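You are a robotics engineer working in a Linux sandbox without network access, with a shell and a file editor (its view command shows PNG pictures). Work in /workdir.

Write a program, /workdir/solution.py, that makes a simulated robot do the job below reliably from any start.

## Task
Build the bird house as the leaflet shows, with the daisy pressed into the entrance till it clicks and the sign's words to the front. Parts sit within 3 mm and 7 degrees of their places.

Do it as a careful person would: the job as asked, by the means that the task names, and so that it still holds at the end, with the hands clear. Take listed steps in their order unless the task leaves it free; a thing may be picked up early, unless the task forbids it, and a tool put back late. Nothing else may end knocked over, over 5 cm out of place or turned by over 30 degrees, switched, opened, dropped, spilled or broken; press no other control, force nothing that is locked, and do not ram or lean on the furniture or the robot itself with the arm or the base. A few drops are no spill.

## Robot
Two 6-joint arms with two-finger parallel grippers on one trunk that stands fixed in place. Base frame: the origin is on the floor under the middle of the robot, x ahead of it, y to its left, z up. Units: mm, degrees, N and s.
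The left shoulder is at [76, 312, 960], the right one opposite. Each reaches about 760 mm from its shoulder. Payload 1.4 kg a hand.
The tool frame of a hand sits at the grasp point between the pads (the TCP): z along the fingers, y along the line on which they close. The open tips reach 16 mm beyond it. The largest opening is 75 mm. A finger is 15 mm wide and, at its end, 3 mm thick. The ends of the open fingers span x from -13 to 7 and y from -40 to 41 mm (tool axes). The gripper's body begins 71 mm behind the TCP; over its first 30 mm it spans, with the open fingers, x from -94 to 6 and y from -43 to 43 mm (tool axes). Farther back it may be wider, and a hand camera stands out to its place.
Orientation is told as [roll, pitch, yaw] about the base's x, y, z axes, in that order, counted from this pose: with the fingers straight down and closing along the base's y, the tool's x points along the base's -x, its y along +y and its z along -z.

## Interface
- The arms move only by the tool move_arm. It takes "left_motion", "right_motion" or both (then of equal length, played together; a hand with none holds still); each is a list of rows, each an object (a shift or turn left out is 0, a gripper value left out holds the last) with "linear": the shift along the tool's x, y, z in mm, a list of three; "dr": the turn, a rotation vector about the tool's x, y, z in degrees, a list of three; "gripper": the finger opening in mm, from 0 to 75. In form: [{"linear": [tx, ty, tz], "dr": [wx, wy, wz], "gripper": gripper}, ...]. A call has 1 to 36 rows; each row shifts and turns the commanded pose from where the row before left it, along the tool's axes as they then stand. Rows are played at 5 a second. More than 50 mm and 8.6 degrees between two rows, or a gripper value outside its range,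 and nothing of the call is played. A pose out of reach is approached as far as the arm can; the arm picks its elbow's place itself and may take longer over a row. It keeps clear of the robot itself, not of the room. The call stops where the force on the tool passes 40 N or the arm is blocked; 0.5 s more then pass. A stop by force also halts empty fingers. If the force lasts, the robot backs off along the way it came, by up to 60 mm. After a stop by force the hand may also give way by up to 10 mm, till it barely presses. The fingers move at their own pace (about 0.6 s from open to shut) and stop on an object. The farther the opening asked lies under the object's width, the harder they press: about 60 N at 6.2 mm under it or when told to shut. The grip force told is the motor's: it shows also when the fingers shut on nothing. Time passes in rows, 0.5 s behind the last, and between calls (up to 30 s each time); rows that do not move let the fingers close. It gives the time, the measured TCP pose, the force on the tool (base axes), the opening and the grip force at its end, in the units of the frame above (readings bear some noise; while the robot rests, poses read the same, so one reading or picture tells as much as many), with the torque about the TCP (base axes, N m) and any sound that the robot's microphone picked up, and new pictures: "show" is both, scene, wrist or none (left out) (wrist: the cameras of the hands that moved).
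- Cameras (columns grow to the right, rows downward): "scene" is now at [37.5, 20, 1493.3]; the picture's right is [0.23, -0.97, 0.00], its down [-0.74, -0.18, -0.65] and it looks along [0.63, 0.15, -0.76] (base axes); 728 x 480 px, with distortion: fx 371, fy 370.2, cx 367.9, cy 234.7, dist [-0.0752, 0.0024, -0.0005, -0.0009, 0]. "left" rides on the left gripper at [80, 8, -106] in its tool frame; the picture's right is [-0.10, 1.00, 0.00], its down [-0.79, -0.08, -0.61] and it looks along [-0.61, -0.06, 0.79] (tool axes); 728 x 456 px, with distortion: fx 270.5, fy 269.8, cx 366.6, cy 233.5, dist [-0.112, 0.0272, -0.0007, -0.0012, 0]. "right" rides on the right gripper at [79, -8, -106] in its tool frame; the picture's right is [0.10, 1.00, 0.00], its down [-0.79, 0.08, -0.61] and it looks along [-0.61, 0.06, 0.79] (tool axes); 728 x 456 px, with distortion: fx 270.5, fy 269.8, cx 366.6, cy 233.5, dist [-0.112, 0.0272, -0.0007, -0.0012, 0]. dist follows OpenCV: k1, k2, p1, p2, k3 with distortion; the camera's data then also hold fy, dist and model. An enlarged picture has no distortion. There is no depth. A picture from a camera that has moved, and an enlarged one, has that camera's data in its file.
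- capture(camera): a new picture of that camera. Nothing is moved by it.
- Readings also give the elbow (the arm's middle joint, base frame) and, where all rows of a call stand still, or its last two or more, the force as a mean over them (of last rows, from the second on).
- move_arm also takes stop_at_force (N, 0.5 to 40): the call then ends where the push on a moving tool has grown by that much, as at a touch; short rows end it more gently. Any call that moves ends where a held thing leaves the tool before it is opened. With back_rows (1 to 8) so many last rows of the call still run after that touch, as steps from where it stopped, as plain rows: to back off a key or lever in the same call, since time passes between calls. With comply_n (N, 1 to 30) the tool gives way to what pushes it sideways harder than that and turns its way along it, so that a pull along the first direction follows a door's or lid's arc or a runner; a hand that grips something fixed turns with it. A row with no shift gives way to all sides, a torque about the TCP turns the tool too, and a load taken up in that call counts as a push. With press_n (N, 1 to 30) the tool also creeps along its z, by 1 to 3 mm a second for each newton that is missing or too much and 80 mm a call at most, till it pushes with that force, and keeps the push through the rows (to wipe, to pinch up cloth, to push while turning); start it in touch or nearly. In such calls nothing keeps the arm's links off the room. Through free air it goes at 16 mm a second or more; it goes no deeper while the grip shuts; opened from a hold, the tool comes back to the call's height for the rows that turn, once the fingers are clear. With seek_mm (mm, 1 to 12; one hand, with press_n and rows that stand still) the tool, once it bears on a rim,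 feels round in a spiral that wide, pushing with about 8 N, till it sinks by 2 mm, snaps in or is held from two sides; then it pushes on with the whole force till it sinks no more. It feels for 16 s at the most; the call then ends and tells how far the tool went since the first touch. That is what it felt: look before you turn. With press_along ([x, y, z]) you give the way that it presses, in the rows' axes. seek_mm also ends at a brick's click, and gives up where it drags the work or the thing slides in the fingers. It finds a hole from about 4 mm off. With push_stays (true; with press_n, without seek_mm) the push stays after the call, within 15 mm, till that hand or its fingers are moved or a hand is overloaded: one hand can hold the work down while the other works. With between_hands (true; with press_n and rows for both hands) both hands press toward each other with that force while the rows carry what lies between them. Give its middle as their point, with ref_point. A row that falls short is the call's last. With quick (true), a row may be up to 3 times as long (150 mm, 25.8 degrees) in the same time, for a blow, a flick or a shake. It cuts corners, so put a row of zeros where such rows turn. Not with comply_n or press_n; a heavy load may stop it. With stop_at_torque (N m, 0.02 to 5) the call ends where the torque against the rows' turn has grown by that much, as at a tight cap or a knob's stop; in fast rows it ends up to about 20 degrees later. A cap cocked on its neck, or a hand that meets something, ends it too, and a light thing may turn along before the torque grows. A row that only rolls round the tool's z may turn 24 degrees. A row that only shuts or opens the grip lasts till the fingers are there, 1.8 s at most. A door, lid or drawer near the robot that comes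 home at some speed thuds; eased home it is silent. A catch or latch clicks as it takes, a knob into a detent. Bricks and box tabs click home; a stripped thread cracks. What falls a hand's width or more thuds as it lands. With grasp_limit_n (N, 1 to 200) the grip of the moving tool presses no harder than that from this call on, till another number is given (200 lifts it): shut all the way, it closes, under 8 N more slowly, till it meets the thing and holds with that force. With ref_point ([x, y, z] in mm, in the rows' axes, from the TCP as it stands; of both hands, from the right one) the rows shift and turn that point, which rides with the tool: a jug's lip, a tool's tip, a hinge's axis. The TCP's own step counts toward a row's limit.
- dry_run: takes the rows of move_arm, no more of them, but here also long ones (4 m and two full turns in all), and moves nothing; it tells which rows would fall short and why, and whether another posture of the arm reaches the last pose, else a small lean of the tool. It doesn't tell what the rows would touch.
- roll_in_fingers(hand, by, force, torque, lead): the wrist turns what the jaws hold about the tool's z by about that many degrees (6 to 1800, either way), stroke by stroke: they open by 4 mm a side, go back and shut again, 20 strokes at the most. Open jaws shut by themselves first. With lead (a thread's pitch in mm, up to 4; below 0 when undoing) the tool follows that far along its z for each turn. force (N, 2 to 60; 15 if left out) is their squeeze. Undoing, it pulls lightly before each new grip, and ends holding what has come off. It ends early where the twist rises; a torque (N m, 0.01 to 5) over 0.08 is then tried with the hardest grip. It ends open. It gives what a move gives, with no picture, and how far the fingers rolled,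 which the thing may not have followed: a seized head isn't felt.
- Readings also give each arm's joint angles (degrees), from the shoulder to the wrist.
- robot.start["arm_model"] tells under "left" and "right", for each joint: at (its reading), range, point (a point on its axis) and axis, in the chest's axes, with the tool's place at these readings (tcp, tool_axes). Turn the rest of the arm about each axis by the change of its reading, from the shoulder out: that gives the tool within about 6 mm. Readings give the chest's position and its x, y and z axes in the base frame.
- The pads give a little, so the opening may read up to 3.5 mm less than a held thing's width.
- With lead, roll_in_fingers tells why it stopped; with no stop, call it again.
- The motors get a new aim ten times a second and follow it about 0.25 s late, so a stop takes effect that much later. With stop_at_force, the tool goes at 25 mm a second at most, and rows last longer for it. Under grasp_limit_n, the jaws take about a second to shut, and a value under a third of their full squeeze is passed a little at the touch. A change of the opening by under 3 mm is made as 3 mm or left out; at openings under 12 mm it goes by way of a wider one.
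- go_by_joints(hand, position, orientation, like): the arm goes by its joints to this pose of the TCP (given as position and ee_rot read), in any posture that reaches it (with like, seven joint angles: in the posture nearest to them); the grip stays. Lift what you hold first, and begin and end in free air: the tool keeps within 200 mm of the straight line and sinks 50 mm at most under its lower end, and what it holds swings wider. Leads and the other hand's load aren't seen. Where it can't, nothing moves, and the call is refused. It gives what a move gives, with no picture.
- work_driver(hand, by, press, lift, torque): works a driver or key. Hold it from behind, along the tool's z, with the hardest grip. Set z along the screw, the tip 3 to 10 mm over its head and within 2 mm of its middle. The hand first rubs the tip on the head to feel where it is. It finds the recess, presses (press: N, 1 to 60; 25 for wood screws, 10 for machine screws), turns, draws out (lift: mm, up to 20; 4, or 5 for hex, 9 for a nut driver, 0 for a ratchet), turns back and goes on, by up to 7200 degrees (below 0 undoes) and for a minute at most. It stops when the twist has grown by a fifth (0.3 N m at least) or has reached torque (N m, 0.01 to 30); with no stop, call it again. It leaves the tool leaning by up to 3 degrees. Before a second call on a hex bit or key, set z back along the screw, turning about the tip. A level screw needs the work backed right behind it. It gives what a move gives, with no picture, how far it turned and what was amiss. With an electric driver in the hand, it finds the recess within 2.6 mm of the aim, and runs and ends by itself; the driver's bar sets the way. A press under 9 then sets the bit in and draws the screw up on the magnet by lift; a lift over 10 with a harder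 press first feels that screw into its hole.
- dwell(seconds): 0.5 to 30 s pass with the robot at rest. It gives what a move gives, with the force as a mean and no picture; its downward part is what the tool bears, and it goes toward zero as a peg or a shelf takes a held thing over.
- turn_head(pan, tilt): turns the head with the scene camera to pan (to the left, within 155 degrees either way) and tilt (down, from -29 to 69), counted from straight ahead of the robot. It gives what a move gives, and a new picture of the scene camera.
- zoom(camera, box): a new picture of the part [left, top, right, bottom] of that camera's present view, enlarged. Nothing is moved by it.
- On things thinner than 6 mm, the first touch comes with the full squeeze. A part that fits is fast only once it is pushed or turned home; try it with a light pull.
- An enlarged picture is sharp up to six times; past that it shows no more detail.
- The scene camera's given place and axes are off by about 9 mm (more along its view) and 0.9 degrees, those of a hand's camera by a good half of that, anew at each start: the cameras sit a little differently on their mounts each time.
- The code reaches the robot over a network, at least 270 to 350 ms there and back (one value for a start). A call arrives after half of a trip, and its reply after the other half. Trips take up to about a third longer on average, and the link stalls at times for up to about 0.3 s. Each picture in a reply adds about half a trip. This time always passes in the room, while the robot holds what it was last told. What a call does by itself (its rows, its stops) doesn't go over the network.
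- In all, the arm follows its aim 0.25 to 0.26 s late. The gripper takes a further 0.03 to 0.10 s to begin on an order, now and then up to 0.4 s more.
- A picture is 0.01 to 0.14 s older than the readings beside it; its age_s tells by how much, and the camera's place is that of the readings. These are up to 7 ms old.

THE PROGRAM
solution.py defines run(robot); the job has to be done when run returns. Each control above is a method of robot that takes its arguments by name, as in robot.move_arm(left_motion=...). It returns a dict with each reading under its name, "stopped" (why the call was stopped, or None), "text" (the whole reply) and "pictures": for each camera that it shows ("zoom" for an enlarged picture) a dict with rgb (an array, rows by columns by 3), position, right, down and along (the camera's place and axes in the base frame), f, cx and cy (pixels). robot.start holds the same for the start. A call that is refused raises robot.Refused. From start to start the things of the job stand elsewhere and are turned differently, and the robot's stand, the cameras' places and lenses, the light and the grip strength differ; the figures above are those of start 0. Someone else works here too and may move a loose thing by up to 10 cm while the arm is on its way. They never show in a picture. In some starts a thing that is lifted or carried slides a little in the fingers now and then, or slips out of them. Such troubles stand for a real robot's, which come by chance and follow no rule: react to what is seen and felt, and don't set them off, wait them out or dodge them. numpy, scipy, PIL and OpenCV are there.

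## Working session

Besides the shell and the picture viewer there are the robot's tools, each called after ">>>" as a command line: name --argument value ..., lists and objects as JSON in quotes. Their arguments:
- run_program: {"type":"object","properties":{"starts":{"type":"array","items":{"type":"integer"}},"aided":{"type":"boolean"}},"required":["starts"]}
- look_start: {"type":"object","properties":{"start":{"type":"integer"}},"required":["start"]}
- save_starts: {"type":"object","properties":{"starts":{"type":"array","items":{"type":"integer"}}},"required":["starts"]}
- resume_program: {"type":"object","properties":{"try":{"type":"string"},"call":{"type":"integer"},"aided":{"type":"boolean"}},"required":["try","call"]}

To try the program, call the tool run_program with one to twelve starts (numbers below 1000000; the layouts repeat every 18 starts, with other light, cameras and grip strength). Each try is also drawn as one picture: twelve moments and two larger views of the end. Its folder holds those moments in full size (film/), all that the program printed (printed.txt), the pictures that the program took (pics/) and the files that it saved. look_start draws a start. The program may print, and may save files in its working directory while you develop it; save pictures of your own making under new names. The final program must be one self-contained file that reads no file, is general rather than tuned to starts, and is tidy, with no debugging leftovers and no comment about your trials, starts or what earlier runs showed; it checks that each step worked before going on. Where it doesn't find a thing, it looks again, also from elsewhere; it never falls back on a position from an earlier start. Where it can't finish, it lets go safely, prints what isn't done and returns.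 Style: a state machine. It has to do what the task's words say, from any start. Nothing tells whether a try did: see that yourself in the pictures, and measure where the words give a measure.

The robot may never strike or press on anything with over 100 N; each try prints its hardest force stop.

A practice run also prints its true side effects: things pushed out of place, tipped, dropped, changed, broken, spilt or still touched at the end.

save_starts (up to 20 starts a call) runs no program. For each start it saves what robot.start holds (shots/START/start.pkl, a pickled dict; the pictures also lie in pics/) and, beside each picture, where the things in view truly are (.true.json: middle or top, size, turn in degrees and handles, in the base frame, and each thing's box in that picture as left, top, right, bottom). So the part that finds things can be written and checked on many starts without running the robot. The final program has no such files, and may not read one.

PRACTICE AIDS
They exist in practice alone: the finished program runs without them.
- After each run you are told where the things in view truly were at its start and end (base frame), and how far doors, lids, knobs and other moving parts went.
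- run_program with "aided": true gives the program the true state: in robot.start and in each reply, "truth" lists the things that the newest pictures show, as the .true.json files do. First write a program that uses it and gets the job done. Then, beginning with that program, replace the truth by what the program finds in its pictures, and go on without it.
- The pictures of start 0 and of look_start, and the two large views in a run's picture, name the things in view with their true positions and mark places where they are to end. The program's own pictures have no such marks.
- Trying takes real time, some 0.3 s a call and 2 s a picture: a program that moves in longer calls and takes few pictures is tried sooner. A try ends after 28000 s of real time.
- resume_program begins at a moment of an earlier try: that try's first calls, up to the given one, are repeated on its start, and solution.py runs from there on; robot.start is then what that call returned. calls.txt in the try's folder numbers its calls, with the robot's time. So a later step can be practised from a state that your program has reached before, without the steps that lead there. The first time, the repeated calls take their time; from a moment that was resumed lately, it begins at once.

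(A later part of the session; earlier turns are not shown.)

```bash
cd /workdir && sed -n 200,400p src/f_scene.py; cat src/h_job.py
```

```text
            seen = locate([view], part.kind.shape, pose, np.array(part.kind.wobble) * 2, None, self.cover(part), pose)
            if seen.support < 0.4 and seen.shown > 20:
                part.lose(pose)
                if not (self.find_in_slot(part) or self.hunt(part, self.chart, changes, self.close_view)):
                    part.step = step

    def find_bases(self, chart, height_spread):
        spread, bases = (8, 8, height_spread, height_spread / 6, height_spread / 6, 5), dict(self.bases)
        for name, shape in BASES.items():
            cover = [(part.kind.shape, self.pose_of(part)) for part in self.standing()] + [self.stand]
            for guesses in self.base_guesses(chart, name, bases):
                view = self.close_view(shape, guesses[0], 20) if name == "plate" else self.view
                best = locate([view], shape, guesses, spread, across(view, guesses, 12, 1.5, 6, 1.5), cover)
                if best.support > SURE:
                    bases[name] = standing(*best.pose[:2, 3], guesses[0][2, 3], yaw_of(best.pose))
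                    break
            else:
                self.pans.append(self.pans.pop(0))
                raise Trouble(f"the {name if name == 'plate' else name + ' board'} is not to be seen")
        self.bases = bases

    @staticmethod
    def base_guesses(chart, name, bases):
        if name in bases:
            yield [bases[name]]
        if name == "plate":
            poses = [standing(450, 0, PLATE_TOP, yaw) for yaw in range(0, 180, 6)]
            for group in chart.likely(chart.likeness(LAWN), PLATE, poses, 2):
                yield [group[0], group[0] @ turn(Z * 180)]
        else:
            side = 1 if name == "left" else -1
            likeness = chart.likeness(BROWN) * np.float32(side * (MAP[..., 1] - bases["plate"][1, 3]) > 0)
            poses = [standing(450, 300 * side, BOARD_TOP, yaw) for yaw in range(-120, -59, 3)]
            for group in chart.likely(likeness, BOARD, poses, 2):
                yield group[:1]

    def level(self):
        """Corrects the camera's height and lean, so that the plate and the boards lie on the table."""
        names = list(self.bases)
        views = [self.close_view(BASES[name], self.bases[name]) for name in names]

        def tilted(v):
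            return about(self.middle, nudge(np.r_[0, 0, v[:3], 0]))

        def moved(v, k):
            return self.bases[names[k]] @ standing(v[3 + 3 * k], v[4 + 3 * k], 0, v[5 + 3 * k])

        items = [(view, BASES[name], lambda v, k=k: tilted(v) @ moved(v, k), [self.stand])
                 for k, name in enumerate(names) for view in (self.view, views[k])]
        fit = Fit(items[::2], [10, 1, 1] + [10, 10, 2] * 3).refine((10, 7, 5, 3))
        fit.items = Fit(items, fit.spread).items
        fit.refine((5, 3, 2, 2))
        pose = inv(tilted(fit.value)) @ self.view.pose
        self.bases = {name: moved(fit.value, k) for k, name in enumerate(names)}
        self.mounting, self.view.pose = self.mounting @ inv(self.view.pose) @ pose, pose

    def sight(self, part, view, guesses, lean=0.5):
        return locate([view], part.kind.shape, guesses, (5, 5, lean + 0.5, lean, lean, 8),
                      across(view, guesses, 7, 1, 9, 3), self.cover(part))

    def confirm(self, part):
        seen = self.sight(part, self.close_view(part.kind.shape, part.pose), part.pose)
        if seen.support > SURE:
            part.pose = seen.pose
        else:
            part.lose(part.pose)

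    def home(self):
        """Where the plate is best built on: between the boards, facing the robot, within easy reach of both arms."""
        x, y = np.clip(self.origin[:2] + (430, 30), self.middle[:2] - (85, 28), self.middle[:2] + (85, 28))
        return standing(x, y, PLATE_TOP, -90)

    def astray(self):
        """How far the plate is from home, in multiples of what does not matter."""
        return np.abs(offset(self.home(), self.bases["plate"]) / (12, 12, 9, 9, 9, 6)).max()

    def way_home(self):
        """The plate's poses on its way home; it makes wide turns midway between the boards."""
        plate, home, (x, y, _) = self.bases["plate"], self.home(), self.middle
        swing, path = wrap(yaw_of(home) - yaw_of(plate)), [plate]

        def slide(place):
            way = (place - path[-1][:3, 3]) * (1, 1, 0)
            path.extend([shift(way * share) @ path[-1] for share in np.linspace(0, 1, 1 + round(norm(way) / 12))[1:]])

        if abs(swing) > 30:
            slide(np.array([np.clip(home[0, 3], x - 50, x + 40), y, 0]))
        path += [path[-1] @ turn(Z * swing * share) for share in np.linspace(0, 1, 1 + round(abs(swing) / 5))[1:]]
        slide(home[:3, 3])
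        return path

    def open_steps(self):
        return [step for step in range(len(STEPS)) if self.built(step) is None]

    def slot(self, step):
        kind, slot, guides = STEPS[step]
        return Place(self, "plate", slot, kind.sink, step, guides)

    def holders(self, kind, *but):
        """The places in those of a kind's holders that hold no part."""
        places = [Place(self, side, shift(place), size[2] if kind.sink > 50 else kind.sink)
                  for side in BOARDS for other, place, size in HOLDERS[side] if other is kind]
        return [place for place in places if self.vacant(place, *but)]

    def vacant(self, place, *but):
        return all(norm((place.pose - self.pose_of(part))[:3, 3]) > 10 for part in self.standing(*but))

    def sockets(self, part, goal):
        """Where a part can be stood up on its way to its goal: holders, and the open slots of its kind."""
        kind = part.kind
        slots = [self.slot(step) for step in self.open_steps() if STEPS[step].kind is kind]
        slots = [slot for slot in slots if kind is A_BIRD or not slot.guides and slot.step != goal.step]
        return [Place(self, place.base, place.slot @ turn(Z * yaw), place.sink, None, place.guides, 2)
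                for place in self.holders(kind, part) + slots if self.vacant(place, part)
                for yaw in range(0, 360 // len(kind.twins), 45 if kind is A_BIRD else 180)]

    def rests(self, part):
        """Where a part can be laid down on the boards, well clear of everything."""
        kind, places = part.kind, []
        for side, rest, yaw in itertools.product(BOARDS, kind.rests, range(0, 360, 45)):
            if kind in (A_POST, A_BIRD) and rest[2, 2] > 0.9:
                continue
            slots = [standing(x, y, 0, yaw) @ rest for x in range(-105, 106, 35) for y in range(-105, 106, 35)]
            poses = self.bases[side] @ np.array(slots)
            balls = placed(kind.balls, poses)
            inside = (np.abs(placed(kind.balls, slots)[..., :2]) < (135, 145)).all((1, 2))
            balls[..., 2] = BOARD_TOP + 10
            gaps = Room([(shape, pose) for shape, pose in self.obstacles(part) if shape is not BOARDS[side]]
                        + [(hull(*BOARDS[side].solids[1:]), self.bases[side])]).gap(balls) * inside
            merit = np.minimum(gaps, 20) - 0.03 * norm(poses[:, :2, 3] - self.bases["plate"][:2, 3])
            if gaps[merit.argmax()] > 8:
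                places.append(Place(self, side, slots[merit.argmax()], 0, cost=4))
        return places

    def find_in_holders(self):
        guessed = []
        for part in self.missing():
            for place in self.holders(part.kind)[:1]:
                part.pose = place.pose
                guessed.append(part)
        for part in guessed:
            guesses = [part.pose @ turn(Z * yaw) for yaw in ((0, 90, 180, 270) if part.kind is A_BIRD else (0,))]
            best = self.sight(part, self.close_view(part.kind.shape, part.pose), guesses)
            part.pose = best.pose if best.support > SURE else None

    def find_in_slot(self, part):
        """Looks for a part in the open slot at which it was last seen. Tells whether it is there, seated or not."""
        kind = part.kind
        for place in map(self.slot, self.open_steps() if part.last is not None else ()):
            if STEPS[place.step].kind is kind and norm((place.pose - part.last)[:3, 3]) < 25:
                guesses = [place.pose @ nudge((0, 0, height, x, y, 0)) for height in {0, min(kind.sink, 11), kind.sink}
                           for x, y in grid((12, 12), (12, 12))]
                view = self.close_view(kind.shape, place.pose, 14)
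                seen = locate([view], kind.shape, place.pose, np.array(kind.wobble) * 2, None, self.cover(part))
                if seen.support < 0.6:
                    seen = self.sight(part, view, guesses, 6)
                if seen.support > SURE:
                    self.settle(part, place, inv(self.bases["plate"]) @ seen.pose)
                    return True
        return False

    def settle(self, part, place, seat):
        """Notes where a part stands on the base of a place: built in, if that is how it sits."""
        part.pose, part.out = self.bases[place.base] @ seat, place.out
        if place.step is not None and seated(part.kind, place.slot, seat):
            part.step, part.seat = place.step, seat

    def hunt(self, part, chart, changes, close_view):
        """Looks for a part everywhere, in all the ways in which it can lie. Tells whether it is found."""
        kind = part.kind
        side = "left" if any(holder[0] is kind for holder in HOLDERS["left"]) else "right"
        near = self.bases[side][:2, 3] if part.last is None else part.last[:2, 3]
        poses = [standing(*near, MAP_LEVEL, yaw) @ rest for rest in kind.rests
                 for yaw in range(0, 360 // len(kind.twins) if abs(rest[2, 2]) > 0.9 else 360, 15)]
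        free = 1 - chart.mask([(p.kind.solid, self.pose_of(p)) for p in self.standing()] + [self.scenery])
        free *= np.abs(MAP[..., 1] - self.middle[1]) < 580
        likeness = chart.likeness(kind.colour) * free
        for likeness in ([] if changes is None else [(likeness + 0.3 * free) * changes]) + [likeness]:
            for group in chart.likely(likeness, kind.patch, poses):
                guesses = [self.grounded(kind, pose, chart.eye) for pose in group[:48]]
                view = close_view(kind.shape, guesses[0], 14)
                best = self.sight(part, view, guesses, 0.3)
                best = better(self.sight(part, view, self.grounded(kind, best.pose, chart.eye), 0.3),
                              self.sight(part, view, guesses, 4))
                if best.support > SURE:
                    part.pose = best.pose
                    return True
        return False


# ---------------------------------------------------------------- the job

PATIENCE = 24  # surveys and setbacks in a row that bring the house no further
GRACE = 6  # so many more serve to put a held part away


class Job:
    """The state machine: each state is a method that gives the next one."""

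    def __init__(self, robot):
        self.link = Link(robot)
        self.scene = Scene(self.link)
        self.hands = [Hand(self.link, name, self.scene) for name in ("left", "right")]
        for hand, other in zip(self.hands, self.hands[::-1]):
            hand.other = other
        self.unready = list(self.hands)
        self.part = self.plan = self.steadying = self.base = None
        self.fruitless, self.fewest_open, self.leeway = 0, len(STEPS), 1.0

    def run(self, state):
        while state:
            try:
                state = state()
            except Trouble as trouble:
                print(f"Setback: {trouble}.")
                self.fruitless += 1
                state = self.recover if self.fruitless < PATIENCE + GRACE else self.give_up

    @property
    def holder(self):
        return next((hand for hand in self.hands if hand.part), None)

    def survey(self):
        self.fruitless, self.plan = self.fruitless + 1, None
        if self.fruitless > PATIENCE + (GRACE if self.holder else 0):
            return self.give_up
        for hand in self.hands:
            hand.park()
        self.scene.survey()
        return self.take_bearings if self.unready else self.choose

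    def take_bearings(self):
        self.unready[0].take_bearings()
        self.unready.pop(0).park()
        self.scene.origin = np.mean([hand.errors[12:15] for hand in self.hands], 0)
        return self.take_bearings if self.unready else self.survey

    def choose(self):
        """Picks the next step of the leaflet, the part for it and the way to get it there."""
        scene, steps = self.scene, self.scene.open_steps()
        if not steps:
            return self.finish
        if len(steps) < self.fewest_open:
            self.fruitless, self.fewest_open = 0, len(steps)
        kind, held = STEPS[steps[0]].kind, self.holder and [self.holder.part]
        if held and (held[0].kind is not kind or self.holder.setbacks > 2 or self.fruitless > PATIENCE):
            return self.stow
        can_shove = scene.astray() > 1 and not held and len(steps) < len(STEPS)
        if can_shove and steps[0] <= 4 and scene.astray() > self.leeway:
            return self.turn_plate
        goal = scene.slot(steps[0])
        if len(steps) == len(STEPS):
            goal = min(map(scene.slot, (2, 3)), key=lambda place: norm(place.pose[:3, 3] - self.hands[0].shoulder))
        parts = held or sorted((part for part in scene.standing() if part.kind is kind and part.step is None),
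                               key=lambda part: norm(part.pose[:3, 3] - scene.bases["plate"][:3, 3]))
        if not parts:
            return self.search
        for planner in (self.plan_direct, self.plan_by_socket, self.plan_by_rest):
            for self.part in parts:
                self.plan = planner(self.part, goal)
                if self.plan:
                    return self.steady if held else self.pick
            if can_shove:
                return self.turn_plate
        if held:
            return self.stow
        raise Trouble(f"the {kind.name} cannot be brought to its place")

    def search(self):
        """Looks with the hands' cameras for parts that the head's camera does not show."""
        for hand in self.hands:
            hand.look_around()
            hand.park()
        return self.survey

    def stow(self):
        """Gets rid of a held part that cannot go to its place now."""
        hand = self.holder
        self.part, room = hand.part, hand.room()
        stops = self.scene.rests(self.part) + (self.scene.holders(self.part.kind) if hand.setbacks < 5 else [])
        self.plan = min((direct_plan([hand], self.part, stop, room) for stop in stops), key=cost_of, default=None)
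        if self.plan and hand.setbacks < 7:
            return self.carry
        hand.put_down()
        return self.survey

    def plan_direct(self, part, goal):
        hands = sorted(self.hands, key=lambda hand: norm(hand.shoulder - part.pose[:3, 3]))
        if part.kind is not A_DAISY:
            return direct_plan(hands, part, goal, hands[0].room(part))
        gable = self.scene.built(goal.guides[0])
        for hand in hands:
            helper = hand.other
            found = ways(helper, gable.kind, STEADYING, self.scene.pose_of(gable), Z, helper.room(gable), PICK_PLAY)
            for grasp in sorted(found, key=lambda grasp: grasp.cost + found[grasp].cost)[:3]:
                balls = arm_balls(helper, helper.solve([found[grasp].part @ grasp.hand])[0], hand_balls(12))[0]
                if plan := direct_plan([hand], part, goal, Room(self.scene.obstacles(part), balls)):
                    self.steadying = gable, grasp, found[grasp]
                    return plan
        return None

    def plan_by_socket(self, part, goal):
        return detour_plan(self.hands, part, goal, self.scene.sockets(part, goal), self.hands[0].room(part))

    def plan_by_rest(self, part, goal):
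        stops = self.scene.sockets(part, goal) + self.scene.rests(part)
        return detour_plan(self.hands, part, goal, stops, self.hands[0].room(part))

    @property
    def two_handed(self):
        return self.part.kind is A_DAISY and self.plan.goal.step is not None

    def turn_plate(self):
        scene = self.scene
        if scene.astray() < 4:
            self.leeway += 0.4
        strokes = [(stroke, hand, handle) for handle in map(scene.built, range(8)) if handle
                   for hand in self.hands if (stroke := hand.stroke(handle, scene.way_home()))]
        if not strokes:
            raise Trouble("the plate cannot be turned")
        stroke, hand, handle = min(strokes, key=lambda option: option[0][0])
        hand.shove(handle, *stroke[1:])
        return self.survey

    def pick(self):
        self.plan.arm.take(self.part, self.plan)
        return self.steady

    def steady(self):
        """The other hand takes hold of the gable into which the daisy is pressed."""
        if self.two_handed:
            self.plan.arm.other.grasp(*self.steadying)
        return self.carry

    def carry(self):
        self.base = self.plan.arm.carry(self.plan)
        return self.insert

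    def insert(self):
        hand = self.plan.arm
        if not self.plan.goal.sink:
            hand.lay_down(self.plan, self.base)
        elif self.two_handed:
            hand.press_home(hand.enter(self.plan, self.base))
        else:
            hand.push_home(hand.enter(self.plan, self.base), self.plan.goal.sink)
        return self.release

    def release(self):
        self.plan.arm.let_go(self.plan.grasp, self.plan.place)
        if self.two_handed:
            self.plan.arm.other.let_go(*self.steadying[1:])
        return self.check

    def check(self):
        """Looks, from a second place if need be, whether the part sits as it should."""
        hand, part, goal = self.plan.arm, self.part, self.plan.goal
        seat = hand.sight_seat(part, self.plan)
        if seat is None or not seated(part.kind, goal.slot, seat):
            hand.step_back()
            seat = hand.sight_seat(part, self.plan)
        if seat is None:
            raise Trouble(f"the {part.kind.name} is not to be seen in its place")
        self.scene.settle(part, goal, seat)
        if part.step != goal.step:
            raise Trouble(f"the {part.kind.name} does not sit right")
        return self.survey

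    def recover(self):
        if self.holder:
            self.holder.setbacks += 1
            self.holder.taken_by.cost += 1.0
        elif self.plan:
            self.plan.grasp.cost += 1.5
        for hand in sorted(self.hands, key=lambda hand: not hand.part):
            hand.back_off()
        return self.survey

    def finish(self):
        print("The bird house is built.")

    def give_up(self):
        for hand in self.hands:
            for action in (hand.back_off, hand.park, *[hand.put_down, hand.park] * bool(hand.part)):
                try:
                    action()
                except Trouble as trouble:
                    print(f"While letting go: {trouble}.")
        print("Not done:", ", ".join(STEPS[step].kind.name for step in self.scene.open_steps()))


def run(robot):
    job = Job(robot)
    job.run(job.survey)
```

```bash
cd /workdir && sed -n 1,260p src/g_hand.py
```

```text
# ---------------------------------------------------------------- what a hand can do

# Where the attempts to enter a place aim, in shares of the slack.
ASIDES = np.array([(0, 0)] * 6 + [(0, 1), (0, -1), (1, 0), (-1, 0), (0, 0)] * 3)
# The ways of the aim onto a rim, round on it and into the place.
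TOUCHING, SINKING = np.outer((1.5, 0.2, -1.2, -2.6), Z), np.outer((-4, -5.5), Z)
RUBBING = np.array([apply(turn(Z * 45 * k), (r, 0, -2.8)) for k, r in enumerate([*np.linspace(1.5, 3.5, 16), 2, 0])])
# Where a hand takes its bearings from: its swing, tilt and height.
PLATE_LOOKS = [(0, 12, 185), (-35, 8, 160), (35, 18, 150), (0, 35, 170), (-15, 15, 200), (20, 25, 190)]
BOARD_LOOKS = [(-70, 10, 190), (70, 10, 190), (-45, 15, 200), (45, 15, 200)]


class Hand(Arm):
    """An arm at work.

    While it holds a part, hold is that part's pose in the tool's frame. While it works close to things, refuge is a
    pose in free air that it can go straight back to, and idle is the lag that it has when it touches nothing.
    """

    def __init__(self, link, name, scene):
        super().__init__(link, name)
        self.scene, self.other = scene, None
        self.part = self.hold = self.first_hold = self.taken_by = self.held_gap = self.refuge = None
        self.idle, self.setbacks = np.eye(4), 0
        self.parking = self.chain.solve(tool_pose((195, 525 * self.side, 1020), 55 * self.side, 5))[0]

    @property
    def parked(self):
        return self.forward(self.parking)[0][0]

    def present_grasp(self):
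        return Grasp(inv(self.hold), self.taken_by.width)

    def balls(self, opening=None):
        balls = hand_balls(max(self.gap, opening or 0))
        return np.concatenate([balls, placed(self.part.kind.balls, self.hold)[0]]) if self.part else balls

    def room(self, *but):
        other = self.other
        near = norm(other.pose[:3, 3] - other.parked[:3, 3]) > 60
        return Room(self.scene.obstacles(*but), arm_balls(other, other.joints, other.balls())[0] if near else None)

    def way_to(self, *goals, opening=None, margin=14.0):
        """Poses through free air to the first of the goals that the hand can reach; or None."""
        room, balls = self.room(), self.balls(opening)
        return next(filter(None, (route(self, goal, room, balls, margin) for goal in goals)), None)

    def travel(self, *goals, opening=None):
        poses = self.way_to(*goals, opening=opening) or self.way_to(*goals, opening=opening, margin=7.0)
        if poses is None:
            raise Trouble(f"the {self.name} arm finds no clear way")
        self.fly(*poses, opening=opening)

    def fly(self, *poses, **options):
        self.refuge = None
        done = self.go(*poses, **options)
        if norm(self.lag[:3, 3]) > 7 or norm(rotvec(self.lag)) > 2:
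            self.aim = self.read
        self.idle = self.lag
        self.check_grip()
        if not done:
            raise Trouble(f"the {self.name} arm was stopped on its way")

    def park(self):
        if norm(self.pose[:3, 3] - self.parked[:3, 3]) > 40:
            if self.scene.bases:
                self.travel(self.parked)
            else:
                self.fly(self.parked)

    def ease(self):
        """Takes all push off the hand."""
        self.play([between(self.aim, self.read @ self.idle, share) for share in (0.25, 0.5, 0.75, 1)])

    def back_off(self):
        """Gets out into free air, with the part that the hand still holds."""
        if self.refuge is not None:
            self.ease()
            if not self.part and self.held_gap and self.gap < self.held_gap + 3:
                self.grip(min(75, self.gap + 10))
            self.fly(self.refuge, speed=8, lag=self.idle)
        if self.scene.bases and self.way_to(self.parked, margin=7.0) is None:
            self.fly(*self.forward(self.chain.raised(self.joints, 6, 2)[None])[0], speed=10, stop_at_force=15)

    def view(self, points=None, margin=12):
        """A picture of the hand's camera, placed in the base frame and enlarged to hold the points."""
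        pose = self.pose
        view = self.picture(None if points is None else apply(inv(pose), points), margin)
        view.pose = pose @ self.mount
        return view

    def in_view(self, *but, plate=None):
        """What may hide things from the hand's camera."""
        held = [(hand.part.kind.shape, hand.pose @ hand.hold) for hand in (self, self.other)
                if hand.part and hand.part not in but]
        return self.cover(self.pose) + self.other.cover(self.other.pose) + held + self.scene.cover(*but, plate=plate)

    def take_bearings(self):
        """Learns the arm's errors from looks at the plate and at the board on its side."""
        good = 0
        for name, looks, enough in (("plate", PLATE_LOOKS, 3), (self.name, BOARD_LOOKS, 5)):
            for look in looks:
                if good < enough:
                    good += self.take_bearing(name, *look, not good)
            if not good:
                raise Trouble(f"the {self.name} hand's camera does not find the plate")

    def take_bearing(self, name, swing, tilt, height, first):
        base = self.scene.bases[name]
        away = base[:3, 3] - self.shoulder
        yaw = np.degrees(np.arctan2(away[1], away[0])) + swing * self.side
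        reach = apply(standing(*away, yaw), (-60 - 2 * tilt, 0, 0)) * (1, 1, 0)
        place = self.shoulder * (1, 1, 0) + unit(reach) * min(norm(reach), 420 + 2 * tilt)
        poses = self.way_to(*[tool_pose(place + Z * (PLATE_TOP + height + up), yaw, tilt) for up in (0, 40, -20)],
                            margin=35 if first else 22)
        if poses is None:
            return False
        self.fly(*poses)
        if first and not self.calibrate():
            return False
        doubt = 1.0 if first else 0.5
        view = self.view(apply(base, BASES[name].points), 45 * doubt)
        seen = locate_widely(view, BASES[name], base, doubt, self.in_view(name))
        if seen.support > 0.6:
            self.learn(base @ inv(seen.pose) @ self.pose, 1 if name == "plate" else 2)
        return seen.support > 0.6

    # ------------------------------------------------------------ seeing things from close by

    def sight_base(self, views, name, pose, cover=()):
        """The pose of a board or the plate, from its own edges or else from what is built on it.

        Gives the supposed pose if next to nothing of it is in view, and None if the views tell against it.
        """
        def fit(shape, *own):
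            hiding = [*cover, *self.in_view(*own, plate=pose if name == "plate" else None)]
            near = locate(views, shape, pose, (5, 5, 3, 0.7, 0.7, 2), across(views[0], pose, 12, 1, 4, 1), hiding)
            if near.support > 0.65 or near.shown < 12:
                return near
            return better(near, locate_widely(views[0], shape, pose, 0.7, hiding))

        seen = fit(BASES[name], name)
        built = [part for part in self.scene.standing() if part.step is not None]
        if name == "plate" and built and (seen.support < 0.7 or seen.shown < 25):
            house = fit(self.scene.house(), *built)
            seen = house if house.shown > 12 and (house.support > 0.5 or seen.shown < 25) else seen
        return pose if seen.shown < 12 else seen.pose if seen.support > 0.5 else None

    def take_note(self, name, base):
        """Learns from a base that has been sighted about where it is known to be. Gives its pose thereafter."""
        known, before = self.scene.bases[name], self.pose
        miss = np.abs(offset(known, base)) / ((10, 10, 10, 3, 3, 3) if name == "plate" else (30, 30, 15, 3, 3, 3))
        if base is not known and miss.max() < 1:
            self.learn(known @ inv(base) @ before, 1.5 if name == "plate" else 3)
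            base = self.pose @ inv(before) @ base
        return base

    def find(self, part, pose):
        """The pose of a standing or lying part, or None; what it rests on or beside helps to tell its height."""
        shape, scene = part.kind.shape, self.scene
        name = scene.nearest_base(apply(pose, shape.middle))
        base = self.sight_base([self.view()], name, scene.bases[name])
        anchored = base is not None and base is not scene.bases[name]
        if anchored:
            base = self.take_note(name, base)
            pose = base @ inv(scene.bases[name]) @ pose
        view = self.view(apply(pose, shape.points), 30)
        cover = self.in_view(part, plate=base if name == "plate" else None)
        seen = better(*[locate([view], shape, pose, (reach / 3, reach / 3, 1.2 if anchored else 3, 1, 1, 3),
                               across(view, pose, reach, 0.7, 6, 2), cover)
                        for reach in ((2, 12) if anchored else (10, 20))])
        return seen.pose if seen.support > SURE else None

    def sight_held(self, views):
        """Finds where the part sits in the fingers: near where it was taken, unless it has clearly slid down."""
        kind, hand, cover = self.part.kind, self.pose, self.in_view(self.part)
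        before, lean, depth = self.first_hold, 4 if kind.rolls else 0.8, 0.7 if self.taken_by.width < 8 else 2.5
        sight = apply(before, kind.mouth).mean(0) - self.mount[:3, 3]
        axes = hand @ turn(Y * np.degrees(np.arctan2(sight[0], sight[2])))
        seen = better(*[locate(order, kind.shape, hand @ before, (1 + reach / 3, 0.7, depth, lean, lean, lean),
                               ((reach, 0.3), (1, 0.25), None, None, None, None), cover, axes)
                        for order, reach in ((views, 1.5), (views[::-1], 6))], 0.04)
        if seen.support < 0.75:
            down = -unit(hand[2, :3] * (1, 0, 1))
            guesses = [hand @ shift(0, 0, 8) @ turn(Y * tilt) @ shift(down * slide - 8 * Z) @ before @ turn(Z * roll)
                       for slide in range(0, 36, 7) for tilt in (-24, -12, 0, 12, 24)
                       for roll in ((-16, -8, 0, 8, 16) if kind is A_DAISY else (0,))]
            slid = locate(views, kind.shape, guesses, (4, 0.7, 2 * depth, lean, 4, lean),
                          ((5, 0.5), None, None, None, (6, 1.5), None), cover, axes)
            if better(seen, slid) is slid:
                seen, self.first_hold = slid, inv(hand) @ slid.pose
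        if seen.support < SURE:
            raise Trouble(f"the {kind.name} is not to be seen in the fingers")
        self.hold = inv(hand) @ seen.pose
        change = offset(inv(before), inv(self.first_hold))
        if norm(change[:3]) > 7 or norm(change[3:]) > (18 if kind.rolls else 7):
            raise Trouble(f"the {kind.name} has slid in the fingers")

    def sight_place(self, plan, base):
        """Looks at the held part and at its place. Gives the base's pose and the part's goal, as seen from here."""
        kind, scene, place = self.part.kind, self.scene, plan.goal
        mouths = np.r_[apply(self.pose @ self.hold, kind.mouth),
                       apply(base @ place.slot @ shift(0, 0, place.sink), kind.mouth)]
        views = [self.view(), self.view((mouths[:, None] + 22 * np.r_[np.eye(3), -np.eye(3)]).reshape(-1, 3))]
        self.sight_held(views)
        base = self.sight_base(views, place.base, base)
        if base is None:
            raise Trouble("the plate or board is not where it was")
        strays = []
        for guide in map(scene.built, place.guides):
            pose = base @ guide.seat
            seen = locate(views, guide.kind.shape, pose, guide.kind.wobble, None, self.in_view(guide, plate=base), pose)
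            if seen.support > 0.5:
                guide.seat = inv(base) @ seen.pose
            slot = STEPS[guide.step].slot
            strays.append(nearest_twin(guide.kind, guide.seat, slot) @ inv(slot))
        goal = place.slot
        if len(strays) == 1:
            goal = strays[0] @ goal
        elif strays:
            ends = apply(goal @ shift(0, 0, place.sink), kind.mouth)
            a, b = (apply(stray, end) for stray, end in zip(strays, ends))
            swing = np.degrees(np.cross(unit(ends[1] - ends[0]), unit(b - a))[2])
            goal = shift((a + b) / 2 - ends.mean(0)) @ about(ends.mean(0), turn(Z * swing)) @ goal
        return base, nearest_twin(kind, base @ goal, plan.place.part)

    def sight_seat(self, part, plan):
        """Looks how a part that has been let go sits. Gives its pose on its base; or None."""
        place, kind = plan.goal, part.kind
        known = self.scene.bases[place.base]
        views = [self.view(), self.view(apply(plan.place.part, kind.shape.points))]
        base = self.sight_base(views, place.base, known, [(kind.shape, plan.place.part)])
        base = known if base is None else base
        pose = base @ inv(known) @ plan.place.part
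        seen = locate(views, kind.shape, pose, np.array(kind.wobble) * 2,
                      ((2, 0.5), (2, 0.5), (12, 1), None, None, (9, 3) if kind.rolls else None),
                      self.in_view(part, plate=base if place.base == "plate" else None), pose)
        return inv(base) @ seen.pose if seen.support > SURE else None

    def step_back(self):
        """Moves to where the hand's camera has another view of what is before it."""
        self.travel(*[shift(back) @ self.pose for back in backs(self.pose, 35)[::-1]])

    def look_around(self):
        """Looks for the missing parts from above."""
        for reach, heading in ((300, 0), (420, -30), (460, -55), (440, 0)):
            heading *= self.side
            place = apply(standing(*self.shoulder[:2], 0, heading), (reach, 0, 1030))
            if self.scene.missing() and (poses := self.way_to(tool_pose(place, heading, 15))):
                self.fly(*poses)
                chart = Chart(self.view())
                for part in self.scene.missing():
                    self.scene.hunt(part, chart, None, lambda shape, pose, _: self.view(apply(pose, shape.points), 30))

    # ------------------------------------------------------------ taking and letting go

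    def grasp(self, part, grasp, way):
        """Shuts the fingers on a part."""
```

```bash
cd /workdir && sed -n 260,490p src/g_hand.py; cat dev/probe.py dev/spy.py mk.sh dev/ed.py
```

```text
        """Shuts the fingers on a part."""
        self.travel(shift(way.back) @ way.part @ grasp.hand, opening=opening_for(grasp, PICK_PLAY))
        pose = self.find(part, way.part)
        if pose is None:
            self.step_back()
            pose = self.find(part, way.part)
            if pose is None:
                if part.step is None:
                    part.lose(part.pose)
                raise Trouble(f"the {part.kind.name} is not where it was")
            self.travel(shift(way.back) @ pose @ grasp.hand)
        hand = pose @ grasp.hand
        self.refuge = shift(way.back) @ hand
        self.go(*[shift(way.back * share) @ hand for share in (0.7, 0.35)], speed=12)
        self.go(hand, speed=8, lag=between(np.eye(4), self.lag, 0.7))
        self.settle(hand)
        self.idle = self.lag
        if grasp.low:
            self.go(shift(0, 0, -4) @ hand, speed=3, lag=self.idle)
        self.grip(0)
        self.hold = self.first_hold = nudge(offset(self.pose, hand) * (1, 0, 1, 0, 1, 0)) @ inv(grasp.hand)
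        self.taken_by, self.held_gap, self.setbacks = grasp, self.gap, 0
        if abs(self.gap - grasp.width + 1.6) > 3.2 or self.gap < 1.5:
            raise Trouble(f"the fingers missed the {part.kind.name}")

    def take(self, part, plan):
        self.grasp(part, plan.grasp, plan.pick)
        self.part, part.held, hand = part, True, self.pose
        self.fly(shift(part.out / 2) @ hand, shift(part.out) @ hand, speed=9, lag=self.lag)

    def check_grip(self):
        if self.part and self.gap < max(1.0, self.held_gap - 8):
            part, self.part = self.part, None
            part.lose(self.pose)
            raise Trouble(f"the {part.kind.name} has slipped from the fingers")

    def put_down(self):
        """Lowers the held part onto the nearest bare piece of board or table and lets it go there."""
        kind, hand, room = self.part.kind, self.pose, self.room()
        lowest = apply(hand @ self.hold, kind.solid.points)[:, 2].min()
        spots = sorted(grid((300, 30), (300, 30), None), key=norm)
        goals = [shift(spot + Z * (self.scene.ground(hand[:3, 3] + spot) + 9 - lowest)) @ hand for spot in spots]
        self.travel(*itertools.compress(goals, room.gap(placed(self.balls(75), goals)) > 8))
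        self.go(shift(0, 0, -12) @ self.pose, speed=5, lag=self.idle)
        self.let_go(self.present_grasp(), Way(0, self.pose @ self.hold, Z * 60))

    def let_go(self, grasp, way):
        """Opens the fingers and draws them away from the part."""
        self.grip(opening_for(grasp, PLACE_PLAY))
        if self.part:
            self.part.lose(way.part)
            self.part = None
        hand = self.pose
        self.fly(*[shift(way.back * share) @ hand for share in (0.3, 0.6, 1)], speed=10, lag=self.idle)

    # ------------------------------------------------------------ putting parts in

    def carry(self, plan):
        """Brings the held part before its place. Gives the base's pose as the hand's camera shows it."""
        place, out = plan.goal, plan.goal.out
        rim = apply(plan.place.part @ shift(0, 0, place.sink - 12), self.part.kind.mouth)
        stands = [shift(out + unit(out) * more) @ plan.place.part @ inv(self.hold) for more in (27, 12, 0)]
        self.travel(*[stand for stand in stands[:2] if self.sees(stand, rim).any()], stands[2])
        base = self.take_note(place.base, self.sight_place(plan, self.scene.bases[place.base])[0])
        self.refuge = self.pose
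        return base

    def height(self, goal):
        """How far the held part is from its goal, along the way in."""
        return (inv(goal) @ self.pose @ self.hold)[2, 3]

    def lead(self, goal, shifts):
        """Takes the aim, row by row, to where the held part is so shifted from a goal. Gives its height then."""
        self.play([read @ self.idle for read in self.reads_for([goal @ shift(s) @ inv(self.hold) for s in shifts])])
        self.check_grip()
        return self.height(goal)

    def hover(self, goal, height):
        """Brings the held part to a height over its goal, always from above, so that the arm lags alike.

        Tells whether it hangs free there.
        """
        now, hand = self.height(goal), self.pose
        rise = [shift(goal[:3, 2] * (height + 12 - now)) @ hand] if now < height + 8 else []
        self.go(*rise, goal @ shift(0, 0, height + 10) @ inv(self.hold), speed=9, lag=self.idle)
        now = self.lead(goal, np.outer(np.add(height, (6, 3, 1, 0)), Z))
        self.refuge = shift(goal[:3, 2] * 18) @ self.pose
        if now > height + 1.8 and self.lead(goal, np.outer(np.add(height, (-1.7, -3.4)), Z)) > now - 1.0:
            return False
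        self.idle = self.lag
        return True

    def felt(self, goal, sink, touches):
        """Moves a goal to the height at which the held part has touched its rim.

        It moves by turns along the way in and along the line of sight, about which a picture tells least.
        """
        if not touches:
            return goal
        heights = sorted((inv(goal) @ touch @ self.hold)[2, 3] for touch in touches[-3:])
        excess = heights[len(heights) // 2] - sink
        way = axis = goal[:3, 2]
        if len(touches) % 2 == 0 and abs(excess) < 4.5:
            sight = unit(apply(self.pose @ self.hold, self.part.kind.mouth).mean(0) - (self.pose @ self.mount)[:3, 3])
            way = axis + 20 * (sight @ axis) * sight
        return shift(way * excess / (way @ axis)) @ goal

    def enter(self, plan, base):
        """Tries till the held part has entered its place. Gives its goal."""
        kind, sink, touches = self.part.kind, plan.goal.sink, []
        seen = nearest_twin(kind, base @ plan.goal.slot, plan.place.part)
        for attempt, aside in enumerate(ASIDES):
            if not self.hover(self.felt(seen, sink, touches), sink + (10 if attempt == 0 else 3.5)):
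                touches.append(self.pose)
                continue
            base, seen = self.sight_place(plan, base)
            goal = self.felt(seen, sink, touches)
            miss = np.abs(apply(inv(goal) @ self.pose @ self.hold, kind.mouth) - kind.mouth)[:, :2]
            if (miss > kind.slack + 1.3).any() or not 0.5 < self.height(goal) - sink < 7:
                continue
            aim = goal @ shift(*aside * kind.slack, sink)
            if self.lead(aim, TOUCHING) < -0.6 and self.lead(aim, SINKING) < -3.1:
                return goal
            touches.append(self.pose)
            if self.lead(aim, np.r_[RUBBING, SINKING]) < min(-3.1, (inv(aim) @ touches[-1] @ self.hold)[2, 3] - 1.5):
                return goal
        raise Trouble(f"the {kind.name} does not go in")

    def push_home(self, goal, sink):
        """Lowers a part that has entered its place, presses it down and takes the push off it again."""
        axis, entered, start, force = goal[:3, 2], self.pose, self.height(goal), 0
        while force < 12 and (height := self.height(goal)) > -8:
            stride = np.clip(height + 1, 3, 6 if height > start - 4 else 12)
            self.go(*[shift(axis * (height - start - stride * share)) @ entered for share in (0.5, 1)], speed=6,
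                    lag=self.idle @ self.strain(-axis * force))
            self.check_grip()
            if height - self.height(goal) < min(stride / 2, 2):
                if self.height(goal) < 5 and force:
                    break
                force += 4
        home = -7 < self.height(goal) < 0.45 * sink
        self.go(shift(axis * 2) @ self.pose, speed=6, lag=self.idle)
        if not home:
            raise Trouble(f"the {self.part.kind.name} sticks on its way in")

    def press_home(self, goal):
        """Presses the held part till it clicks, while the other hand holds the work down and against the push."""
        axis, helper = goal[:3, 2], self.other
        home, rest = self.reads_for([goal @ shift(0, 0, 1) @ inv(self.hold)])[0] @ self.idle, helper.aim

        def press(force, weight=14):
            aims = {self: home @ self.strain(-axis * force), helper: rest @ helper.strain(axis * 0.7 * force - Z * weight)}
            rows = {f"{hand.name}_motion": hand.motion([between(hand.aim, aim, k / 4) for k in (1, 2, 3, 4, 4, 4)])
                    for hand, aim in aims.items()}
            reply = self.link.call("move_arm", **rows)
            for hand, aim in aims.items():
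                hand.aim = aim if reply["stopped"] is None else hand.read
            return reply

        clicked = False
        for force in range(0, 37, 3):
            reply = press(force)
            clicked = re.search(r"heard:.*(snap|click)", reply["text"])
            if clicked or reply["stopped"] or self.height(goal) < -12:
                break
        for share in (0.7, 0.35, 0):
            if not reply["stopped"]:
                reply = press(force * share, 14 if share else 8)
        helper.ease()
        if not clicked:
            raise Trouble(f"the {self.part.kind.name} does not click")

    def lay_down(self, plan, base):
        """Lowers the held part onto a flat top."""
        for height in (12, -1.5):
            goal = nearest_twin(self.part.kind, base @ plan.goal.slot, plan.place.part)
            self.go(shift(0, 0, height) @ goal @ inv(self.hold), speed=6, lag=self.idle)
            if height > 0:
                self.idle = self.lag
                base, _ = self.sight_place(plan, base)
        self.ease()

    # ------------------------------------------------------------ moving the plate

    def stroke(self, handle, path):
        """How the hand gets the plate farthest along a path by a built-in part: cost, grasp, way and plate poses."""
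        scene, plate = self.scene, path[0]
        usable, best = usable_grasps(self, handle.kind)[:8], None
        fixed = self.room("plate", *[part for part in scene.parts if part.step is not None])
        for twin in handle.kind.twins:
            found = ways(self, handle.kind, usable, scene.pose_of(handle), Z * 5, self.room(handle), PICK_PLAY, [twin])
            for grasp, way in found.items():
                hands = np.array(path) @ inv(plate) @ way.part @ grasp.hand
                joints, slack = self.solve(np.r_[hands, shift(backs(hands[0])[1]) @ hands])
                fine = (slack > 7) & (fixed.gap(arm_balls(self, joints, hand_balls(40))) > 8)
                length = np.argmin(np.r_[fine.reshape(2, -1).all(0), False])
                cost = grasp.cost + way.cost - length
                if length > 1 and (best is None or cost < best[0]):
                    best = cost, grasp, way, path[:length]
        return best

    def shove(self, handle, grasp, way, path):
        """Takes the plate along a path by a built-in part."""
        self.grasp(handle, grasp, way)
        grip, self.refuge = inv(path[0]) @ self.pose, None
        self.go(*[shift(0, 0, -2) @ plate @ grip for plate in path[1:]], speed=10, lag=self.idle, stop_at_force=20)
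        for last in (False, False, False, True):
            guess = self.pose @ inv(grip)
            view = self.view()
            seen = locate([view], PLATE, guess, (6, 6, 2, 1, 1, 6), across(view, guess, 14, 1, 14, 1.5),
                          self.in_view("plate", plate=guess))
            if seen.support < SURE:
                self.ease()
                break
            plate = self.scene.bases["plate"] = standing(*seen.pose[:2, 3], PLATE_TOP, yaw_of(seen.pose))
            further = path[-1] @ inv(plate) @ self.pose
            if last or (np.abs(offset(plate, path[-1])) < (4, 4, 9, 9, 9, 2.5)).all() or self.solve([further])[1][0] < 2:
                upright = seen.pose @ inv(path[0]) @ way.part @ grasp.hand
                self.go(upright, speed=6, lag=self.idle)
                self.settle(upright, 1.5)
                self.idle = self.lag
                break
            self.go(further, speed=6, lag=self.lag)
        self.let_go(grasp, way._replace(back=backs(self.pose)[1]))


import pickle, base64, io, os, zlib
KN={'corner post':A_POST,'side wall':A_WALL,'plain gable':A_GABLE,'entrance gable':AN_ENTRANCE,'daisy ring':A_DAISY,'garden sign':A_SIGN,'picket fence':A_FENCE,'pitched roof':A_ROOF,'wooden bird':A_BIRD}
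NAMES={id(k.shape):k.name for k in KN.values()};NAMES.update({id(v):k for k,v in BASES.items()})
_locate=locate
_vis=open('vision.txt','w')
def locate(views,shape,pose,spread,span=None,cover=(),axes=None):
    s=_locate(views,shape,pose,spread,span,cover,axes);pose=min(np.reshape(pose,(-1,4,4)),key=lambda p:norm(offset(p,s.pose)))
    _vis.write(f"{SPY._n} {NAMES.get(id(shape),'house')} sup={s.support:.2f} n={s.shown:.0f} d={offset(pose,s.pose)} at={s.pose[:3,3].round(1)} yaw={yaw_of(s.pose):.1f} up={s.pose[2,2]:.2f}\n");_vis.flush()
    LOG.append((SPY._n,NAMES.get(id(shape),'house'),[(getattr(v,'call',None),v.pose) for v in views],pose,s.pose,s.support,axes))
    return s
_vinit=View.__init__
def _vi(self,picture): _vinit(self,picture);self.call=SPY._n
View.__init__=_vi
def note(*a): SPY._f.write('# '+' '.join(map(str,a))+'\n');SPY._f.flush()
_play=Arm.play
PLAYS=[]
def _p(s,*a,**k):
    r=_play(s,*a,**k);PLAYS.append((SPY._n,s.name,s.aim,s.read,s.joints,s.force,np.array(s.reading('ft_torque'))));return r
Arm.play=_p
def report(sc):
    print('bases',{k:(v[:2,3].round(1).tolist(),round(float(yaw_of(v)),1)) for k,v in sc.bases.items()})
    for p in sc.parts:
        T=sc.pose_of(p)
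        print('  ',p.kind.name,p.step,None if T is None else (apply(T,p.kind.shape.middle).round(1),round(float(yaw_of(T)),1),round(float(np.degrees(np.arccos(min(1,T[2,2])))),1)))

class _Pk(pickle.Pickler):
    def persistent_id(s,o):
        if isinstance(o,Kind): return 'K'+o.name
        if isinstance(o,Link): return 'L'
        if isinstance(o,type) and globals().get(o.__name__) is o: return 'T'+o.__name__
        if isinstance(o,np.ndarray) and o.size>20000: return 'N'
class _Un(pickle.Unpickler):
    def persistent_load(s,i):
        return {'K':lambda:[k for k in KN.values() if k.name==i[1:]][0],'L':lambda:s.link,'T':lambda:globals()[i[1:]],'N':lambda:None}[i[0]]()
def save_state(job,name):
    b=io.BytesIO();_Pk(b).dump(job);STATES[SPY._n,name]=zlib.compress(b.getvalue())
STATES={};RESUME=None
def resumed(robot):
    name,blob=RESUME;u=_Un(io.BytesIO(zlib.decompress(base64.b64decode(blob))));u.link=Link(robot);job=u.load();job.scene.chart=None
    if 'left_position' not in u.link.latest: u.link.call('dwell',seconds=0.5)
    return job,getattr(job,name)
def _wrap(name):
    f=getattr(Job,name)
    def g(s):
        note(name,s.part and s.part.kind.name,s.plan and s.plan.goal.step,*([f'{s.plan.arm.name[0].upper()}{s.plan.grasp.width:.0f}/{s.plan.grasp.tilt}'] if s.plan else []));save_state(s,name);return f(s)
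    g.__name__=name;setattr(Job,name,g)
for _n,_f in list(vars(Job).items()):
    if callable(_f) and _f.__code__.co_argcount==1 and _n!='run': _wrap(_n)
_sp=Hand.sight_place
def _sight_place(s,plan,base):
    b,g=_sp(s,plan,base);P=s.pose@s.hold;k=s.part.kind
    note('  mouth',(apply(inv(g)@P,k.mouth)-k.mouth-(0,0,plan.goal.sink)).round(1).tolist(),'rot',rotvec(inv(g)@P).round(1),'lag',offset(s.read,s.aim).round(1)[:3]);return b,g
Hand.sight_place=_sight_place
_ld=Hand.lead
def _lead(s,goal,c):
    r=_ld(s,goal,c)
    if c[-1][2]<0: note('  rub' if len(c)>9 else '  lead',round(c[-1][2],1),'->',offset(goal,s.pose@s.hold).round(1))
    return r
Hand.lead=_lead
_fl=Hand.felt
def _felt(s,goal,sink,touches):
    g=_fl(s,goal,sink,touches)
    if touches: note('  felt',str(offset(goal,g)[:3].round(1).tolist()).replace(' ',''))
    return g
Hand.felt=_felt
_ph=Hand.push_home
def _push(s,goal,*a):
    try: _ph(s,goal,*a)
    finally: note('  push_home',offset(goal,s.pose@s.hold).round(1))
Hand.push_home=_push
_ss=Hand.sight_seat
def _seat(s,part,plan):
    r=_ss(s,part,plan);note('  seat',r is not None and (seated(part.kind,plan.goal.slot,r),offset(nearest_twin(part.kind,plan.goal.slot,r),r).round(1)));return r
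Hand.sight_seat=_seat
_print=print
def print(*a,**k):
    _print(*a,**k)
    if a and str(a[0]).startswith('Setback'): note(*a);_print('   at call',SPY._n)
def run(robot):
    if RESUME: job,state=resumed(robot);job.run(state)
    else: job=Job(robot);job.run(job.survey)
PATIENCE=12


import pickle, time, sys, traceback
np.set_printoptions(precision=2,suppress=True,linewidth=170)
LOG=[]
class Spy:
    def __init__(s,robot):
        s._r=robot;s.start=robot.start;s.Refused=robot.Refused;s._n=globals().get('CALL0',0);s._f=open('spy.txt','w');s.truth=robot.start.get('truth');s._t=0
    def __getattr__(s,name):
        def f(**k):
            r=getattr(s._r,name)(**k);s._n+=1
            if r.get('truth'): s.truth=r['truth']
            h='left' if 'left_motion' in k or k.get('camera')=='left' or k.get('hand')=='left' else 'right'
            extra=[l for l in r['text'].split('\n') if not l.startswith(('time_s','left','right','chest','head pan'))]
            line=f"{s._n} {name} "+str({a:(len(b) if 'motion' in a else b) for a,b in k.items()})
            if 'left_position' in r:
                s._t=r['time_s']
                line+=f" t={r['time_s']} p={r[h+'_position']} r={r[h+'_ee_rot']} f={r[h+'_force']} gap={r[h+'_finger_gap']} g={r[h+'_grip_force']}"
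                odd=[a for a in r if not a.startswith(('time_s','left','right','chest','head pan','text','pictures','truth','stopped'))]
                line+=f" stopped={r['stopped']} "+str({a:r[a] for a in odd})+' | '.join(extra)[:300]
            if 'reach' in r['text']: line+=' TEXT '+' | '.join(l for l in r['text'].split('\n') if 'reach' in l)[:600]
            s._f.write(line+'\n');s._f.flush()
            return r
        return f
_run=run
def run(robot):
    global SPY
    SPY=Spy(robot)
    try: _run(SPY)
    except Exception: traceback.print_exc(file=sys.stdout)
    pickle.dump(LOG,open('log.pkl','wb'));pickle.dump((STATES,PLAYS),open('states.pkl','wb'))
    print('cpu',time.process_time(),'calls',SPY._n,'t',SPY._t)
#!/bin/bash
# dev build: [-r run call] [experiment files]   (-r embeds the job's state at that call, for resume_program)
cd /workdir; : > /tmp/resume.py
if [ "$1" = -r ]; then python - $2 $3 > /tmp/resume.py <<'P'
import sys,pickle,base64
S=pickle.load(open(f'runs/{sys.argv[1]}/states.pkl','rb'))[0];k=[k for k in S if k[0]==int(sys.argv[2])][0]
print(f'CALL0={k[0]}\nRESUME=({k[1]!r},{base64.b64encode(S[k])!r})');print(k,file=sys.stderr)
P
shift 3; fi
cat src/*.py dev/probe.py /tmp/resume.py "$@" dev/spy.py > solution.py; python -m py_compile solution.py
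def sub(f,a,b):
    f='/workdir/src/'+[x for x in __import__('os').listdir('/workdir/src') if x.startswith(f)][0]
    s=open(f).read();assert s.count(a)==1,(f,a[:60],s.count(a));open(f,'w').write(s.replace(a,b))
```

```bash
cd /workdir && ls runs | tail -20; cat sp.sh; ls runs/029*; cat dev/st.py; cat dev/t34.py
```

```text
024_start2
024_start3
025_start1
025_start3
025_start7
025_start8
026_start8
027_start8
028_start11
028_start21
028_start25
028_start4
028_start44
028_start6
029_start11
029_start12
029_start21
029_start25
029_start4
029_start5
#!/bin/bash
# sp.sh run from to : short spy log
awk -v a=${2:-0} -v b=${3:-99999} '$1!="#"{n=$1} n>=a && n<=b' runs/$1/spy.txt | grep -v -E "^[0-9]+ (capture|zoom)" | sed 's/stopped=None {}//; s/move_arm//; s/_motion//; s/ g=[0-9.]*//; s/[{}'"'"']//g; s/, / /g; s/  */ /g' | cut -c1-${4:-200}
runs/029_start11:
calls.txt
film
film.png
log.pkl
pics
printed.txt
solution.py
spy.txt
states.pkl
vision.txt

runs/029_start12:
calls.txt
film
film.png
log.pkl
pics
printed.txt
solution.py
spy.txt
states.pkl
vision.txt

runs/029_start21:
calls.txt
film
film.png
log.pkl
pics
printed.txt
solution.py
spy.txt
states.pkl
vision.txt

runs/029_start25:
calls.txt
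film
film.png
log.pkl
pics
printed.txt
solution.py
spy.txt
states.pkl
vision.txt

runs/029_start4:
calls.txt
film
film.png
log.pkl
pics
printed.txt
solution.py
spy.txt
states.pkl
vision.txt

runs/029_start5:
calls.txt
film
film.png
log.pkl
pics
printed.txt
solution.py
spy.txt
states.pkl
vision.txt
# load pickled job states offline
import io,zlib
class _Un(pickle.Unpickler):
    def persistent_load(s,i):
        return {'K':lambda:[k for k in KN.values() if k.name==i[1:]][0],'L':lambda:s.link,'T':lambda:globals()[i[1:]],'N':lambda:None}[i[0]]()
def states(run): return pickle.load(open(f'/workdir/runs/{run}/states.pkl','rb'))
def state(S,key):
    u=_Un(io.BytesIO(zlib.decompress(S[key])));u.link=None;return u.load()
def sigma(arm,q):
    read=arm.chain.forward(q[None])[0][0];g=arm.model(read,q,arm.errors)
    J=np.array([offset(g,arm.model(read,q,arm.errors+s))/0.1 for s in np.eye(21)*0.1]).T
    return np.sqrt(np.diag(J@arm.covariance@J.T))
exec(open('/workdir/dev/dv.py').read());exec(open('/workdir/dev/probe.py').read().split('_locate=')[0]);exec(open('/workdir/dev/st.py').read())
for run in ['028_start21','028_start44','028_start6','029_start12','029_start25','029_start4','029_start5']:
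    S,PL=states(run)
    for k in S:
        if k[1]=='insert':
            j=state(S,k)
            if j.part.kind is A_DAISY and j.plan.goal.step==8:
                h=j.plan.arm;o=h.other
                q=[p for p in PL if p[1]==o.name and p[0]<=k[0]][-1];r=[p for p in PL if p[1]==h.name and p[0]<=k[0]+10][-1]
                class L: latest={}
                L.latest={f'{o.name}_joint angles':np.insert(q[4],2,0),f'{h.name}_joint angles':np.insert(r[4],2,0)}
                o.link=h.link=L
                ax=j.plan.goal.pose[:3,2]
                a=offset(np.eye(4),o.strain(ax*0.7*21-Z*14));b=offset(np.eye(4),h.strain(-ax*21))
                print(run,q[4],a,norm(a[:3]).round(1),norm(a[3:]).round(1),'|',b,norm(b[:3]).round(1),'idle',offset(np.eye(4),o.idle)[:3])
```

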